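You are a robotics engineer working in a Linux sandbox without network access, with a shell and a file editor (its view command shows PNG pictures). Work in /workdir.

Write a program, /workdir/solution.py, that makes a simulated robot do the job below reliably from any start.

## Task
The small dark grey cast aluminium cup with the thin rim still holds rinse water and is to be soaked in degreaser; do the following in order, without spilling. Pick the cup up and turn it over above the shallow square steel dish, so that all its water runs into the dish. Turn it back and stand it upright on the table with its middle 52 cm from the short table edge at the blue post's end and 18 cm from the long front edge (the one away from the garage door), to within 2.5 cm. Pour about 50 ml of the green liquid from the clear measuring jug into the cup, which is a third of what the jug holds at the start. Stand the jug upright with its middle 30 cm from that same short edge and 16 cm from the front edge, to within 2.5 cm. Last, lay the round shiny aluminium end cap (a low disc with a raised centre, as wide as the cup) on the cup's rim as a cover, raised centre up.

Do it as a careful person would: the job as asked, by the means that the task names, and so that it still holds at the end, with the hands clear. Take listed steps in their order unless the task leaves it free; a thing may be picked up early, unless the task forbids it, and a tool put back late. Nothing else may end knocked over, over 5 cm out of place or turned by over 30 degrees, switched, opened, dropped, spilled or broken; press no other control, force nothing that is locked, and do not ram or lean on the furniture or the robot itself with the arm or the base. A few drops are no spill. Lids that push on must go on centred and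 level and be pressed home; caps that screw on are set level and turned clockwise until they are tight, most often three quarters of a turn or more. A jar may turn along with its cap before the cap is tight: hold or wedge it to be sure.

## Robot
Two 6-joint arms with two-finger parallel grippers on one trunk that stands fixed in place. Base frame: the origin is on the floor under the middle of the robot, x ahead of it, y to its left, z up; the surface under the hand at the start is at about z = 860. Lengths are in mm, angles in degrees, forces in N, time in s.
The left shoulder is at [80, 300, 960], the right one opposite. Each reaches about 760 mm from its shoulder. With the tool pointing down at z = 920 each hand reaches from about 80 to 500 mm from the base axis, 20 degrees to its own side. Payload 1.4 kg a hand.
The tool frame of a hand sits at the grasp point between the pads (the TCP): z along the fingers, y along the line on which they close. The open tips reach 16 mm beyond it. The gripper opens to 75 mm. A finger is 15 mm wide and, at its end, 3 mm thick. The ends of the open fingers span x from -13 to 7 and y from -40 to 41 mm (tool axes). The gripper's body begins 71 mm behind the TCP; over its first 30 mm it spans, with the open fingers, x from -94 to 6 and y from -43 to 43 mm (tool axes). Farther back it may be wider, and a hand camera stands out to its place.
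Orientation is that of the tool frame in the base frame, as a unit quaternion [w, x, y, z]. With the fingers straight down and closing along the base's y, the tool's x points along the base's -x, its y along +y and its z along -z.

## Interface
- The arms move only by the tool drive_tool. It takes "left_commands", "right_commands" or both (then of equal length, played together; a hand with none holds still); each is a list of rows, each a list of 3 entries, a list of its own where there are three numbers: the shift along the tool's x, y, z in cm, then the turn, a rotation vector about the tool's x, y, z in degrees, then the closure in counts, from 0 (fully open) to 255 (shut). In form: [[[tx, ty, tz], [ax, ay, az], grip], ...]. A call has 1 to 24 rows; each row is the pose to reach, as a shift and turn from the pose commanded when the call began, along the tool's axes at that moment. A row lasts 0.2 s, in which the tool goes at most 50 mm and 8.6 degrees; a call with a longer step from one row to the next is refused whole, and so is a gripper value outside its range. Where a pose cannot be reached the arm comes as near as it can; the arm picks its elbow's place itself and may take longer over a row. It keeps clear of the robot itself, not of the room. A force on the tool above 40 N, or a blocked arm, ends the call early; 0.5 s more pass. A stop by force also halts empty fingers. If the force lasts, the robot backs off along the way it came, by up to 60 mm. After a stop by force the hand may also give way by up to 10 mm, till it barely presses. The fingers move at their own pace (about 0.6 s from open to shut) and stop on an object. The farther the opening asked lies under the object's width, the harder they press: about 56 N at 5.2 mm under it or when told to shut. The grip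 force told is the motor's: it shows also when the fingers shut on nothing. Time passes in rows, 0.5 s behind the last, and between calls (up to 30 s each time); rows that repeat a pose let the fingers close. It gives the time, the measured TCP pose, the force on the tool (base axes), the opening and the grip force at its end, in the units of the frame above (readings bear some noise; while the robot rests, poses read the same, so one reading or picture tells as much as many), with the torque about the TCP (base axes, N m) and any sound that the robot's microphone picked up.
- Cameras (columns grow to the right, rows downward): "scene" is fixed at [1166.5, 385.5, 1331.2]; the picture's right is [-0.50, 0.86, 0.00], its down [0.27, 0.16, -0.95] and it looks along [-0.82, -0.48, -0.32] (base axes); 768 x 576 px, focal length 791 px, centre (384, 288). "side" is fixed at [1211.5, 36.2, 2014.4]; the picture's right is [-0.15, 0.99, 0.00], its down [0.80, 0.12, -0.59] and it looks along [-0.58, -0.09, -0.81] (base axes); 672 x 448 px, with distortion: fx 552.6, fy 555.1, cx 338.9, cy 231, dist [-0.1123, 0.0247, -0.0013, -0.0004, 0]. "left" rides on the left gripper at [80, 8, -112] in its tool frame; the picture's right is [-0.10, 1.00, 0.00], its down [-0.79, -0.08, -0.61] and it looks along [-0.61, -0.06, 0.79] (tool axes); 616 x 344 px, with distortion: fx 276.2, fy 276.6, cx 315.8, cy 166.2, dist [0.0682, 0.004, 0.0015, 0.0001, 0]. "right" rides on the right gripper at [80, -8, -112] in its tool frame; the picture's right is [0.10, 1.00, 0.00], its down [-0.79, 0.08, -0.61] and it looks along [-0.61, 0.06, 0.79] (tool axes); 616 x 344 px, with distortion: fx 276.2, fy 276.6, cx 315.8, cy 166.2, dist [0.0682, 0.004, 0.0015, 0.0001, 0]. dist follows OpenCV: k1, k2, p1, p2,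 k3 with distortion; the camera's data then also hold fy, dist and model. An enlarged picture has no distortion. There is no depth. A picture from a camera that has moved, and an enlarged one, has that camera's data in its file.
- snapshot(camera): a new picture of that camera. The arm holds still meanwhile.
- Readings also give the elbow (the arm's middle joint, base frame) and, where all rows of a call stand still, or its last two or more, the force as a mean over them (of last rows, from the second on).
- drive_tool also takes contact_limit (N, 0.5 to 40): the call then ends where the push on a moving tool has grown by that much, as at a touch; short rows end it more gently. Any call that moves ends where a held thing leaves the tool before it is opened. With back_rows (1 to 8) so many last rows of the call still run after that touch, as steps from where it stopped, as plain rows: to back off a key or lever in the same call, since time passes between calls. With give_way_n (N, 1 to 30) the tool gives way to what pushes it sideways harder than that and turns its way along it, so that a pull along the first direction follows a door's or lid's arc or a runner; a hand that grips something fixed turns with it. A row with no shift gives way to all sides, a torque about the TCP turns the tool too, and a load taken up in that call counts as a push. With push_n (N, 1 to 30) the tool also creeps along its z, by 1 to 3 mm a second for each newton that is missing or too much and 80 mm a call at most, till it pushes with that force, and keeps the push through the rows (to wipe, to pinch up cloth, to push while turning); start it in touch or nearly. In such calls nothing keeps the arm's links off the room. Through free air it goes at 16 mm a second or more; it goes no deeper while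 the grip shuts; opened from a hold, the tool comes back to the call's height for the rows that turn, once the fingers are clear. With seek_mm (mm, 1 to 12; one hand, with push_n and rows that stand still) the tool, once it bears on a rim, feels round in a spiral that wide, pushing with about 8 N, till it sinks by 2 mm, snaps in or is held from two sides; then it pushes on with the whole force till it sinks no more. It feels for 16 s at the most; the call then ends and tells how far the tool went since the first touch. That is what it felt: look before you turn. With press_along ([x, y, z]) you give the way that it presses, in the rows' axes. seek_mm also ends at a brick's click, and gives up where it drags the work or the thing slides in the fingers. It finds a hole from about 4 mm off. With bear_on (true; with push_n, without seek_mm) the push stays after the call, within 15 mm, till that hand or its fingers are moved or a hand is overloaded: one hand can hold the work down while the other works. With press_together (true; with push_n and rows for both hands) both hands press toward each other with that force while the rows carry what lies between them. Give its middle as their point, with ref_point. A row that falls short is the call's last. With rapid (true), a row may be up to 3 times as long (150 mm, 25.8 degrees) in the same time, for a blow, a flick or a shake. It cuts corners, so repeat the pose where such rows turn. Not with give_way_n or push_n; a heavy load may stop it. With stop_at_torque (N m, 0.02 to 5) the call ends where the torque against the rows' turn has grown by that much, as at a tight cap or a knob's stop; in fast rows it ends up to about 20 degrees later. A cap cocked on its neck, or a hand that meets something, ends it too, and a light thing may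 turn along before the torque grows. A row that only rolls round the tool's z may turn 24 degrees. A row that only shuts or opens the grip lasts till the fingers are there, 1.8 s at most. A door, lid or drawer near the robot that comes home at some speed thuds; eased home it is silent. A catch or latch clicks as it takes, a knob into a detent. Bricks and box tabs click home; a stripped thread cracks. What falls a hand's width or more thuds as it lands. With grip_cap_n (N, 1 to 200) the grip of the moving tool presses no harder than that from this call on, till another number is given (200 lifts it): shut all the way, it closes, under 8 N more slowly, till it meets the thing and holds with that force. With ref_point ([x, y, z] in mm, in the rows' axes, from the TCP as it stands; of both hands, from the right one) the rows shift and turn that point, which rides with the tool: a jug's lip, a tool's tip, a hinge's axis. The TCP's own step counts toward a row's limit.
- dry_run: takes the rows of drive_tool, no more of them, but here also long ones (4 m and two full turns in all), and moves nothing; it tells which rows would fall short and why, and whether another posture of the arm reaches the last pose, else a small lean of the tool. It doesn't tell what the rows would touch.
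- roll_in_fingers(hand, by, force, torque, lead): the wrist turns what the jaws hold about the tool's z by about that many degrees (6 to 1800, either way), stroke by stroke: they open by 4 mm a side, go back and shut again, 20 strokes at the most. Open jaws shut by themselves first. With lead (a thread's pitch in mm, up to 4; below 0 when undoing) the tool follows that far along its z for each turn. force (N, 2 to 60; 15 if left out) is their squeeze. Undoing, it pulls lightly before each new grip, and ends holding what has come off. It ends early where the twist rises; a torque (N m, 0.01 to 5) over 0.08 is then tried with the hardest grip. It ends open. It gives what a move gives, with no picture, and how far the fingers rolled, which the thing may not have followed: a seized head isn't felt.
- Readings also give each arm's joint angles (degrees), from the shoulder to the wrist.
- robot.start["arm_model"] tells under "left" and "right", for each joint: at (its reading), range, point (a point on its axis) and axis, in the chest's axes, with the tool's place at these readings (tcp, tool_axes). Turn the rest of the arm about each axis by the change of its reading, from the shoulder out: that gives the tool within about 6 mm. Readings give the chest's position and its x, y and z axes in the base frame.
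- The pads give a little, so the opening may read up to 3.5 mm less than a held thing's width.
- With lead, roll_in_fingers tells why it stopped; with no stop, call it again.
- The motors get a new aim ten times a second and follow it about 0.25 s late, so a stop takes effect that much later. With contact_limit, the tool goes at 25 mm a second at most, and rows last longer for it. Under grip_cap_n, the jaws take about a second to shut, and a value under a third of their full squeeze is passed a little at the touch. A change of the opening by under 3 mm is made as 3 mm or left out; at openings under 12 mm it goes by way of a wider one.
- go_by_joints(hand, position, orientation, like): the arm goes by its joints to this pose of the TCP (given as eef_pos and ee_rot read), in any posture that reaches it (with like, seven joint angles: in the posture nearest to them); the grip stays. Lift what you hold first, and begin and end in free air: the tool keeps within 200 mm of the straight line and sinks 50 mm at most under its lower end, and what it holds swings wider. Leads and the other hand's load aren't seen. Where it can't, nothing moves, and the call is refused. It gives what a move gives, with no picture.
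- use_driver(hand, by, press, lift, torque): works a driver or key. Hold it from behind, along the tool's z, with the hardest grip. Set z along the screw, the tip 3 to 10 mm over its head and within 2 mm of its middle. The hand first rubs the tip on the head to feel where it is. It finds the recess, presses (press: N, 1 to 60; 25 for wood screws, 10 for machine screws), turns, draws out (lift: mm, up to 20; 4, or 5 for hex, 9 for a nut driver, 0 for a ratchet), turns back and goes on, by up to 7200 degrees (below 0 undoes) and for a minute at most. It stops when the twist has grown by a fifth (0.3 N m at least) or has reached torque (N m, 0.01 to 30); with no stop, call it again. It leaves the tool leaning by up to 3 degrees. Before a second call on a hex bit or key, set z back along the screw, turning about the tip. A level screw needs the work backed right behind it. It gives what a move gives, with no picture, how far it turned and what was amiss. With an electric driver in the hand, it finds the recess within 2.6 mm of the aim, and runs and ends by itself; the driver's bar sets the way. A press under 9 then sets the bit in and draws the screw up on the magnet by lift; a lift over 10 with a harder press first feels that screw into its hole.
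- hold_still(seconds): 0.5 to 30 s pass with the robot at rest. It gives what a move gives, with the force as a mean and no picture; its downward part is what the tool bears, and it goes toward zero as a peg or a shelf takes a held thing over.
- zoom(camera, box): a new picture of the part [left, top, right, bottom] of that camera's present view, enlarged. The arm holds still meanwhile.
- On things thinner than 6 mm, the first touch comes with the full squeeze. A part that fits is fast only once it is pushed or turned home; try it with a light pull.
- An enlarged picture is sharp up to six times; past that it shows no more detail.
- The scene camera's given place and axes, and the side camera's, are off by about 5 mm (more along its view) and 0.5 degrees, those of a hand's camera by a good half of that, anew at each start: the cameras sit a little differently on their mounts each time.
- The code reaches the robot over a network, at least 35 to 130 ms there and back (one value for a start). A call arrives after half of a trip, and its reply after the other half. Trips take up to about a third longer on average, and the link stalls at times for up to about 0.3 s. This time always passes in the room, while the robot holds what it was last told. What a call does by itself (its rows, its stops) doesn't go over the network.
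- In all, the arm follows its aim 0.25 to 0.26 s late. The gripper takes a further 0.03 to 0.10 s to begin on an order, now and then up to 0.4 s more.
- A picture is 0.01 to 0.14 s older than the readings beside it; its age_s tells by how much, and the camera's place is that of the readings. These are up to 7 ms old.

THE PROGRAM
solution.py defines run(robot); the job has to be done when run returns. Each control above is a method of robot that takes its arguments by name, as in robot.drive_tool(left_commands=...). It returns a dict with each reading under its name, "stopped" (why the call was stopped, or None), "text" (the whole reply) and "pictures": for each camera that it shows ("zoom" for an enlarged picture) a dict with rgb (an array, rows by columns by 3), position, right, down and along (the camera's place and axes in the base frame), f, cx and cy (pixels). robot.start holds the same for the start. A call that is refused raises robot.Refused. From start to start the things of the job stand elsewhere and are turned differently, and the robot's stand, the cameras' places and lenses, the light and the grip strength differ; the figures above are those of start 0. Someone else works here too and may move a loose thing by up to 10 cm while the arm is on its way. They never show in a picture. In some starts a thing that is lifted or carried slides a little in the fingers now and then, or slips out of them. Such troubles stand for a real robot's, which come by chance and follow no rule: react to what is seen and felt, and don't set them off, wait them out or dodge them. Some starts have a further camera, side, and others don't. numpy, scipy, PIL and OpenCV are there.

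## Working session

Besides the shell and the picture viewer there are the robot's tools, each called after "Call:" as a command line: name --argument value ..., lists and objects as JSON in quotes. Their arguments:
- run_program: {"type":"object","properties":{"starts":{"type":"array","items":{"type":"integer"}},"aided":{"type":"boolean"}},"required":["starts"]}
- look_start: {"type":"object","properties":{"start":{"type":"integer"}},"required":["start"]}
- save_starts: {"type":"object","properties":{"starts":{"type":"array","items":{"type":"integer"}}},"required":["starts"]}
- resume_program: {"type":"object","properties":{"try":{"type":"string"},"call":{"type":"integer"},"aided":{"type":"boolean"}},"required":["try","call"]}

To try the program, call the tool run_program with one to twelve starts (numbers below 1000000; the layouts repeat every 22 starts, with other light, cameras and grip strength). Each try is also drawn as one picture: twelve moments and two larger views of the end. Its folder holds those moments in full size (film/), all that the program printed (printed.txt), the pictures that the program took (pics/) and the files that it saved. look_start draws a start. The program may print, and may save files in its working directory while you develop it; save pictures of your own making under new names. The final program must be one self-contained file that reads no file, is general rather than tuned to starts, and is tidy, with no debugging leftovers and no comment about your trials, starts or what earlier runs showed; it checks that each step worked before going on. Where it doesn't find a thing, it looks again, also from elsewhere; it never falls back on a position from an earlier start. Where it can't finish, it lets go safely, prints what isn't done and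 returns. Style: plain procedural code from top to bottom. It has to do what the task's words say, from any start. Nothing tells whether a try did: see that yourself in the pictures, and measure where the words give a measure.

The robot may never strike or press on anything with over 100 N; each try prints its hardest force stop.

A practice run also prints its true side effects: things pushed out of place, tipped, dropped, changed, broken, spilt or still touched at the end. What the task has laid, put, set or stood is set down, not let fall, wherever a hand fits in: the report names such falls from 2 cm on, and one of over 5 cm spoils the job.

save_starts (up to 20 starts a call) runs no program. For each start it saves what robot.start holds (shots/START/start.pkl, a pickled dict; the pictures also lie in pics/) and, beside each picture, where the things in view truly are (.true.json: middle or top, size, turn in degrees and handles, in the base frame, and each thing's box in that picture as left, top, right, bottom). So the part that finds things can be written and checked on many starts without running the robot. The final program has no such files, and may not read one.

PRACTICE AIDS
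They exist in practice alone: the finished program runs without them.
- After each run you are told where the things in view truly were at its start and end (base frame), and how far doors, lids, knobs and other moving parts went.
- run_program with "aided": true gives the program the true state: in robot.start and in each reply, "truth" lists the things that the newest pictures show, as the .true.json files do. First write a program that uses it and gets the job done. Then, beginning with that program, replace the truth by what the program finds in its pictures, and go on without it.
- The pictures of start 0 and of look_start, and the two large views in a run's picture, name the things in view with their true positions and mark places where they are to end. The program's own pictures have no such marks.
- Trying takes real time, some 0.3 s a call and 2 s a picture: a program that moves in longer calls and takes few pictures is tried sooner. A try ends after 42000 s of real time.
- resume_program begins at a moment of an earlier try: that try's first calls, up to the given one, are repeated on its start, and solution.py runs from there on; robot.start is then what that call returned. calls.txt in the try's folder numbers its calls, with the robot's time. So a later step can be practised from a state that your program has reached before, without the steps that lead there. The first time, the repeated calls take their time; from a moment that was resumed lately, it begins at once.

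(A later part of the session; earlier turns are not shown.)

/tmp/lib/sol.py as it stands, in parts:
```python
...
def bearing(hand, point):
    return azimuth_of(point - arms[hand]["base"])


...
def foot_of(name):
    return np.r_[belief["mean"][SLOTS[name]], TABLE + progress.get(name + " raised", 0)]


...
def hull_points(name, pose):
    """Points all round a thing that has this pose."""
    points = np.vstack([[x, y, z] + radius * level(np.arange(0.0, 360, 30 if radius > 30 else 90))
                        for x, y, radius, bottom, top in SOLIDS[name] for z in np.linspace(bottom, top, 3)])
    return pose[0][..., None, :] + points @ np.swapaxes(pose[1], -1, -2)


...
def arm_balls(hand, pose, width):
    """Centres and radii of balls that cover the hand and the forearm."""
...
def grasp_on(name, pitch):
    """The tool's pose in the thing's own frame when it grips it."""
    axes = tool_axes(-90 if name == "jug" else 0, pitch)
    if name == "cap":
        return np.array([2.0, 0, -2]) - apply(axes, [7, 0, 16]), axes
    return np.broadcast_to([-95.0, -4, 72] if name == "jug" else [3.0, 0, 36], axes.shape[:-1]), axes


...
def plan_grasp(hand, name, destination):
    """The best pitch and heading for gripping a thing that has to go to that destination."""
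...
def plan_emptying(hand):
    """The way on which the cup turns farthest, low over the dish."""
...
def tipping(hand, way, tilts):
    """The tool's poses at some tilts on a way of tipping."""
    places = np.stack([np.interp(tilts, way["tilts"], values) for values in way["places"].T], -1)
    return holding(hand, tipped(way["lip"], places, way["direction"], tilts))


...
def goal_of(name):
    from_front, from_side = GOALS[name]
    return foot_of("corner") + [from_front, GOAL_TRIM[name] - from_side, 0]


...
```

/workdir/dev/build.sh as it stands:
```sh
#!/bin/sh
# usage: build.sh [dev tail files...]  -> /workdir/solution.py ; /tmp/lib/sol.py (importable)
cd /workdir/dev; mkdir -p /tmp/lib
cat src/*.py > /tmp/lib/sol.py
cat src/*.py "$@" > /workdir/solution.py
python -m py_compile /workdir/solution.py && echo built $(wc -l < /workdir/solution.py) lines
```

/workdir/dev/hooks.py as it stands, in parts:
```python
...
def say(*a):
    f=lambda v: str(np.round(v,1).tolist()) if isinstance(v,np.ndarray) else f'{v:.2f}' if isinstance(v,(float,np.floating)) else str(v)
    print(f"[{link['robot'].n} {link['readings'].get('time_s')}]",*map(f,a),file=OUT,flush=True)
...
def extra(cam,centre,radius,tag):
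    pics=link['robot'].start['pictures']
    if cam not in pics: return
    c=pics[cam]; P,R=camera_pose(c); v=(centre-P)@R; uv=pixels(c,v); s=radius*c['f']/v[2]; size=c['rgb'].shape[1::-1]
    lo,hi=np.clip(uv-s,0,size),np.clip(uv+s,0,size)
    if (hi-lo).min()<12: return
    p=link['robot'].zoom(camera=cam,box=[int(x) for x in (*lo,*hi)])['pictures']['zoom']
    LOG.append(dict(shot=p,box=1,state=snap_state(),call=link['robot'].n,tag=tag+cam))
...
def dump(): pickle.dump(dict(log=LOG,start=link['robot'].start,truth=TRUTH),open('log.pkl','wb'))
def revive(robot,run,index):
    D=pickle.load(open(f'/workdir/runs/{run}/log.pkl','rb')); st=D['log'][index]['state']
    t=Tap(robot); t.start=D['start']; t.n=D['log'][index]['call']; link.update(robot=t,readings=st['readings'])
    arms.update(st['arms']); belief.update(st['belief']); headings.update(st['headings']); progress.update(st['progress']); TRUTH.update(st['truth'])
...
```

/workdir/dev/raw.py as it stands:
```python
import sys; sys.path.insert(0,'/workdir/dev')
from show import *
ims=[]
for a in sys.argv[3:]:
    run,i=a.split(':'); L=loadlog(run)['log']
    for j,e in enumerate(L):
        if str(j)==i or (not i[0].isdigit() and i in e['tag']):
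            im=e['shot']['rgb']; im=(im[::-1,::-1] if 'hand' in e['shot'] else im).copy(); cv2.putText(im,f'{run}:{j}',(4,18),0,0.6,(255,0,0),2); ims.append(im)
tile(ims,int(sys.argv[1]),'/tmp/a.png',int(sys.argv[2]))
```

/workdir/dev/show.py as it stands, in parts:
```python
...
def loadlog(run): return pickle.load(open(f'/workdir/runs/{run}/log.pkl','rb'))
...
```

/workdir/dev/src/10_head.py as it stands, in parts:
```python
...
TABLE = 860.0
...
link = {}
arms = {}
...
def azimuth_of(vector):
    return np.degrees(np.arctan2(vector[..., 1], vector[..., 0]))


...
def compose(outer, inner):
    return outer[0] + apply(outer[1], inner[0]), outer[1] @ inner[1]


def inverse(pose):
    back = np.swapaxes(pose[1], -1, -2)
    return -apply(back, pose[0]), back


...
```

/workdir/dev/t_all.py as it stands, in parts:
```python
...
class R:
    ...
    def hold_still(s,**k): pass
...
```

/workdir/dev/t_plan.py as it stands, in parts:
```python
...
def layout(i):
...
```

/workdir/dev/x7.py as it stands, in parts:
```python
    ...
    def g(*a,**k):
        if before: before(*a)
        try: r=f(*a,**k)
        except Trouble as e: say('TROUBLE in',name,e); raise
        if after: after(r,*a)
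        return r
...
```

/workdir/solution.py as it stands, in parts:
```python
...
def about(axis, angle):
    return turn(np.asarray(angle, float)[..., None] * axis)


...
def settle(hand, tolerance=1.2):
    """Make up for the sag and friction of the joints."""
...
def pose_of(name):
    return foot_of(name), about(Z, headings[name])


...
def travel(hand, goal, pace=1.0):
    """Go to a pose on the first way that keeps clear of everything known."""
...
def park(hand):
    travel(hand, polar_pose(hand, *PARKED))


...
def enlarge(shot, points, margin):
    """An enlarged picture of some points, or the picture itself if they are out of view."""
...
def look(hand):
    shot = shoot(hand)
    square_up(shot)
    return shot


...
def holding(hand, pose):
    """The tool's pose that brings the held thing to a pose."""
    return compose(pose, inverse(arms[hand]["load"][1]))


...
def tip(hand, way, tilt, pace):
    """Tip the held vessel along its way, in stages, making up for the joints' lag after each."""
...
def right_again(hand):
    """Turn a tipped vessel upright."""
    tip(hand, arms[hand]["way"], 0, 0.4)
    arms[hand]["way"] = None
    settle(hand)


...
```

View /tmp/a.png

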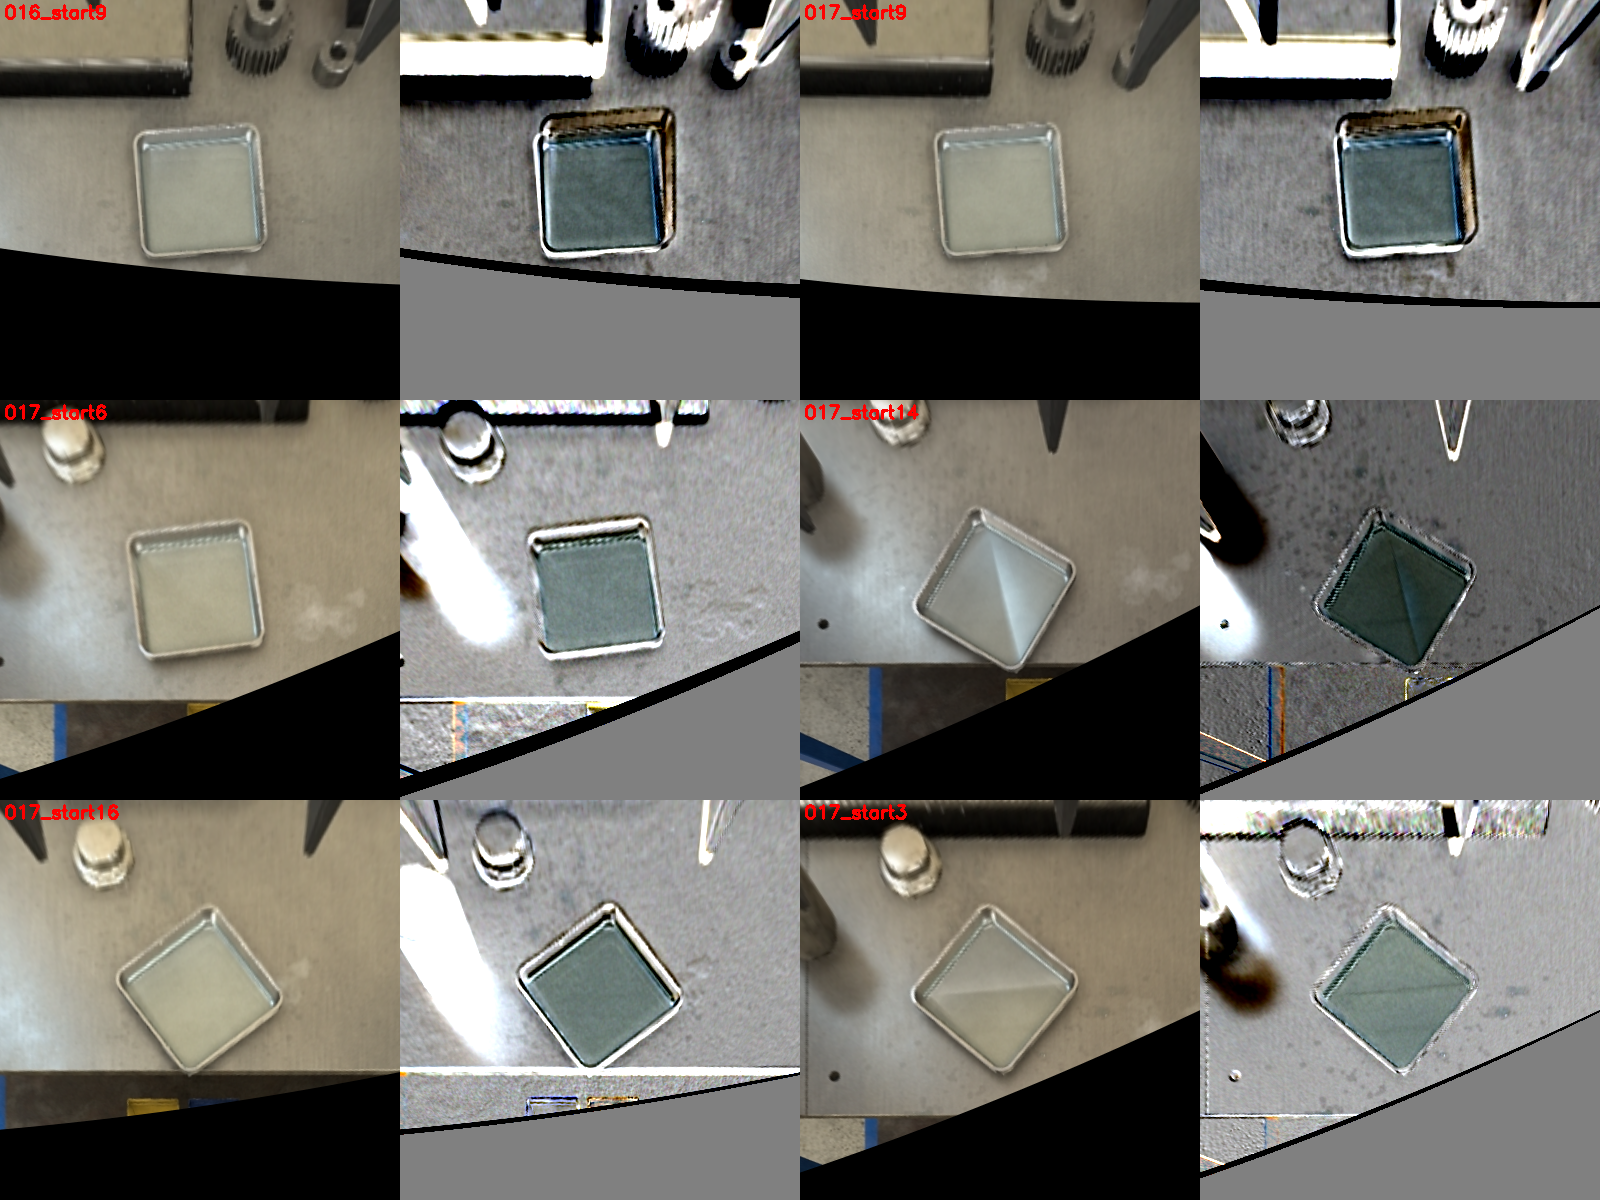

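```bash
cd /workdir/dev; cat > /tmp/q9.py <<'EOF'
import sys; sys.path.insert(0,'/workdir/dev')
from t_plan import *
for i in (14,6,9,16,0):
    layout(i); g=plan_grasp('right','cup',goal_of('cup')); arms['right']['load']='cup',inverse(grasp_on('cup',g[0])); link['readings']['right_opening']=62
    w=plan_emptying('right'); print(i,'pitch',g[0],'psi',azimuth_of(w['lip']).round(),'swing',(w['direction']-bearing('right',foot_of('dish'))).round(),'max',w['tilts'][-1], 'side' in link['robot'].start['pictures'])
    t=w['tilts'][8:]; tool=tipping('right',w,t); v=compose(tool,arms['right']['load'][1])
    c,r=arm_balls('right',tool,62)
    print('  t   ',t.astype(int)); print('  lip ',(w['places'][8:,2]-TABLE).astype(int)); print('  cup ',(hull_points('cup',v)[...,2].min(-1)-TABLE).astype(int))
    print('  fing',((c[...,2]-r)[:,:18].min(-1)-TABLE).astype(int)); print('  body',((c[...,2]-r)[:,18:].min(-1)-TABLE).astype(int)); print('  spar',w['spare'][8:].astype(int))
EOF
python /tmp/q9.py; grep -n "tip \|picked" /workdir/runs/017_start14/dev.txt | head -8 | cut -c1-170; ls x*.py; sed -n 1,40p x6.py
```

```text
14 pitch 52.0 psi -30.0 swing -95.0 max 130.0 True
  t    [ 40  45  50  55  60  65  70  75  80  85  90  95 100 105 110 115 120 125 130]
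  lip  [70 66 58 50 46 42 38 34 30 26 26 26 34 42 50 58 66 74 82]
  cup  [27 26 21 17 17 17 18 18 19 20 25 25 33 41 49 57 65 73 81]
  fing [46 43 37 31 30 28 26 24 23 21 15  8  9 10 11 12 14 16 18]
  body [122 119 112 104  96  86  76  66  55  43  36  28  28  27  27  26  24  16   8]
  spar [40 42 43 43 43 42 42 42 41 41 40 39 35 30 25 20 16 11  7]
6 pitch 52.0 psi -30.0 swing -85.0 max 130.0 True
  t    [ 40  45  50  55  60  65  70  75  80  85  90  95 100 105 110 115 120 125 130]
  lip  [70 66 58 50 46 42 38 34 30 26 26 26 34 42 46 54 66 74 82]
  cup  [27 26 21 17 17 17 18 18 19 20 25 25 33 41 45 53 65 73 81]
  fing [46 43 37 31 30 28 26 24 23 21 15  8  9 10  7  8 14 16 18]
  body [122 119 112 104  96  86  76  66  55  43  36  28  28  27  23  22  24  16   8]
  spar [39 39 40 41 41 41 41 41 41 40 39 37 32 28 23 19 14  9  5]
9 pitch 52.0 psi -30.0 swing -85.0 max 130.0 True
  t    [ 40  45  50  55  60  65  70  75  80  85  90  95 100 105 110 115 120 125 130]
  lip  [70 66 58 50 46 42 38 34 30 26 30 34 42 50 58 66 74 78 86]
  cup  [27 26 21 17 17 17 18 18 19 20 29 33 41 49 57 65 73 77 85]
  fing [46 43 37 31 30 28 26 24 23 21 19 16 17 18 19 20 22 20 22]
  body [122 119 112 104  96  86  76  66  55  43  40  36  36  35  35  34  32  20  12]
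  spar [36 36 37 38 38 38 38 38 38 37 36 34 31 28 23 19 14  9  5]
16 pitch 52.0 psi -30.0 swing -85.0 max 130.0 True
  t    [ 40  45  50  55  60  65  70  75  80  85  90  95 100 105 110 115 120 125 130]
  lip  [70 66 58 50 46 42 38 34 30 26 30 34 42 50 58 66 74 78 86]
  cup  [27 26 21 17 17 17 18 18 19 20 29 33 41 49 57 65 73 77 85]
  fing [46 43 37 31 30 28 26 24 23 21 19 16 17 18 19 20 22 20 22]
  body [122 119 112 104  96  86  76  66  55  43  40  36  36  35  35  34  32  20  12]
  spar [38 38 39 40 40 40 40 40 40 40 38 36 32 28 23 19 14  9  5]
0 pitch 52.0 psi -30.0 swing -95.0 max 130.0 True
  t    [ 40  45  50  55  60  65  70  75  80  85  90  95 100 105 110 115 120 125 130]
  lip  [70 66 58 50 46 42 38 34 30 26 30 38 42 50 58 66 74 78 86]
  cup  [27 26 21 17 17 17 18 18 19 20 29 37 41 49 57 65 73 77 85]
  fing [46 43 37 31 30 28 26 24 23 21 19 20 17 18 19 20 22 20 22]
  body [122 119 112 104  96  86  76  66  55  43  40  40  36  35  35  34  32  20  12]
  spar [41 43 43 43 43 42 42 42 41 41 40 39 35 30 25 20 16 11  7]
24:[62 72.1] picked right err [0.4, -0.1, 0.6] F [2.6, 1.8, -2.3] open 61.20 cup at [529.3, 57.8, 883.9] tilt 0.99 true 0 cerr [1.0, -0.5, 1.4]
29:[76 101.0] tip 30 right err [-0.8, -2.3, -1.8] F [3.2, 2.2, -2.5] open 61.20 cup at [490.7, -103.4, 903.5] tilt 29.70 true 30 cerr [-1.1, -3.7, -0.6]
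30:[91 143.2] tip 100 right err [0.4, -0.7, -0.1] F [0.2, -0.7, -0.5] open 61.20 cup at [493.1, -106.1, 937.0] tilt 99.95 true 100 cerr [-0.8, -3.5, -2.8]
31:[94 149.1] tip 125.0 right err [-0.4, -1.0, 1.7] F [-0.9, 0.1, 1.9] open 61.20 cup at [497.0, -127.0, 991.8] tilt 125.02 true 125 cerr [-0.8, -3.9, -4.0]
32:[106 174.5] tip 0 right err [0.6, 1.2, 0.4] F [-1.9, -2.3, -0.4] open 61.20 cup at [497.4, -122.6, 887.4] tilt 0.16 true 1 cerr [-2.5, -0.6, -0.1]
57:[171 269.6] picked left err [0.2, 0.0, -0.2] F [5.9, -2.9, -4.1] open 9.70 jug at [561.4, 260.2, 877.0] tilt 3.22 true 3 cerr [-0.4, -2.9, 2.2]
59:[183 303.8] tip 0 left err [0.4, -0.3, -0.5] F [0.3, -0.2, -1.2] open 9.40 jug at [528.5, -16.0, 885.4] tilt 0.16 true 0 cerr [-0.7, -0.6, 3.9]
63:[188 312.6] tip 35 left err [-1.2, 2.0, 7.6] F [-8.6, 4.8, -5.6] open 9.40 jug at [493.0, -41.2, 924.4] tilt 33.78 true 33 cerr [0.8, 1.1, -0.0]
x1.py
x2.py
x3.py
x4.py
x5.py
x6.py
x7.py
def run(robot):
    revive(robot,'013_start7',64); R=link['robot']
    try:
        way=plan_pouring('left',[arms['left']['way']['direction']]); shot=look('right'); P=hull_points('cup',pose_of('cup'))
        take_up_slack('left',0.5); tip('left',way,PRE,0.1); status('left','pre')
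        take_up_slack('left',0.5); tip('left',way,TOP,PACE); status('left','top')
        for i in range(N):
            extra('scene',foot_of('cup')+60*Z,90,'pour'); enlarge(shot,P,6); say('t'); time.sleep(WAIT)
        tip('left',way,55,0.5); status('left','back'); R.hold_still(seconds=2); enlarge(shot,P,6)
        right_again('left'); enlarge(shot,P,6); enlarge(shot,P,110); extra('scene',foot_of('cup')+30*Z,170,'end')
    except Trouble as e: say('TROUBLE',e); print(e)
    finally: dump()
import time
```

```bash
cd /workdir/dev; python show.py 017_start14 | tr ' ' '\n' | sed -n 27,32p | tr '\n' ' '; python - <<'EOF'
from show import *
L=loadlog('017_start14')['log']; print(L[29]['call'],L[29]['tag'])
EOF
cat > x8.py <<'EOF'
def overview(tag):
    c=foot_of('dish')
    for dx,dy in((-110,-110),(-110,110),(110,-110),(110,110)): extra('side',c+[dx,dy,0],125,tag)
def run(robot):
    revive(robot,'017_start14',29); R=link['robot']
    try:
        overview('pre'); shot=look('left'); P=hull_points('dish',pose_of('dish'))
        variant(shot,P)
        R.hold_still(seconds=3); enlarge(shot,P,20)
        right_again('right'); enlarge(shot,P,20); travel('right',holding('right',(goal_of('cup')+25*Z,about(Z,30.))),0.5); park('left'); overview('post')
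    except Trouble as e: say('TROUBLE',e); print(e)
    finally: dump()
EOF
cat > /tmp/vA.py <<'EOF'
def variant(shot,P):
    way=plan_emptying('right'); tip('right',way,30,0.3); settle('right')
    for t in (48,54,58,62,68,76,86,100):
        tip('right',way,t,0.1); extra('scene',foot_of('dish')+25*Z,75,'mid'); enlarge(shot,P,5)
    tip('right',way,way['tilts'][-1],0.3)
EOF
./build.sh hooks.py x8.py /tmp/vA.py; grep -c . /workdir/solution.py
```

```text
26:sight/look/shoot 27:sight/enlarge/shoot 28:check_seat/look/shoot 29:check_seat/enlarge/shoot 30:check_seat/look/shoot 31:check_seat/enlarge/shoot 73 check_seat/enlarge/shoot
built 1662 lines
1343
```

Call:
resume_program --try "017_start14" --call 73 --aided true

```text
start 14: the program ran to its end; ended at 190 s after 62 calls; force stops 0; side effects: filter bowl is still touched; picture: runs/018_start14/film.png
truly, at the start (base frame, mm): cast filter bowl middle [527.0, 61.0, 888.0], turned 14.0 degrees; square weighing dish middle [505.0, -149.0, 866.0], turned -121.0 degrees; table front strip top [575.0, -220.0, 860.0], turned -90.0 degrees; measuring jug middle [561.0, 255.0, 932.0], turned -90.0 degrees; round bearing end cap middle [690.0, -50.0, 868.0], turned -90.0 degrees; set-screw shaft collar middle [750.0, -430.0, 867.0], turned -90.0 degrees; steel spur gear middle [775.0, -355.0, 874.0], turned -90.0 degrees; tin with rust-guard oil middle [765.0, -545.0, 882.0], turned -90.0 degrees
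truly, at the end (base frame, mm): cast filter bowl middle [615.0, 52.0, 907.0], turned 5.0 degrees; square weighing dish middle [505.0, -149.0, 866.0], turned -121.0 degrees; table front strip top [575.0, -220.0, 860.0], turned -90.0 degrees; measuring jug middle [561.0, 255.0, 932.0], turned -90.0 degrees; round bearing end cap middle [690.0, -50.0, 868.0], turned -90.0 degrees; bearing inner ring middle [871.0, 213.0, 892.0], turned to 0.0 degrees (shut 0.0, open 360.0); black pillow block bearing middle [873.0, 213.0, 893.0], turned -90.0 degrees; dark v-belt sheave middle [854.0, 352.0, 872.0], turned -90.0 degrees; brass terminal plate middle [1019.0, 30.0, 894.0], turned -90.0 degrees; stainless tank lid middle [1000.0, -82.0, 891.0], turned -90.0 degrees; corroded stub shaft middle [1015.0, 139.0, 874.0], turned -90.0 degrees; polished stepped shaft middle [922.0, 327.0, 873.0], turned -90.0 degrees; steel spur gear middle [775.0, -355.0, 874.0], turned -90.0 degrees; flanged bronze bush middle [1062.0, 16.0, 896.0], turned -82.0 degrees
truly, parts that move: bearing inner ring turns from 0 (shut) to 360 (open) degrees: 0 at the start, 0 to 0 on the way, 0 at the end
```

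```bash
cd /workdir/dev; python show.py 018_start14; python raw.py 4 400 018_start14:5 018_start14:6 018_start14:7 018_start14:8 018_start14:9 018_start14:10 018_start14:11 018_start14:12 018_start14:13 018_start14:14 018_start14:15 018_start14:16 018_start14:17 018_start14:18 018_start14:21 018_start14:22
```

```text
0:preside 1:preside 2:preside 3:preside 4:run/look/shoot 5:midscene 6:variant/enlarge/shoot 7:midscene 8:variant/enlarge/shoot 9:midscene 10:variant/enlarge/shoot 11:midscene 12:variant/enlarge/shoot 13:midscene 14:variant/enlarge/shoot 15:midscene 16:variant/enlarge/shoot 17:midscene 18:variant/enlarge/shoot 19:midscene 20:variant/enlarge/shoot 21:run/enlarge/shoot 22:run/enlarge/shoot 23:postside 24:postside 25:postside 26:postside
```

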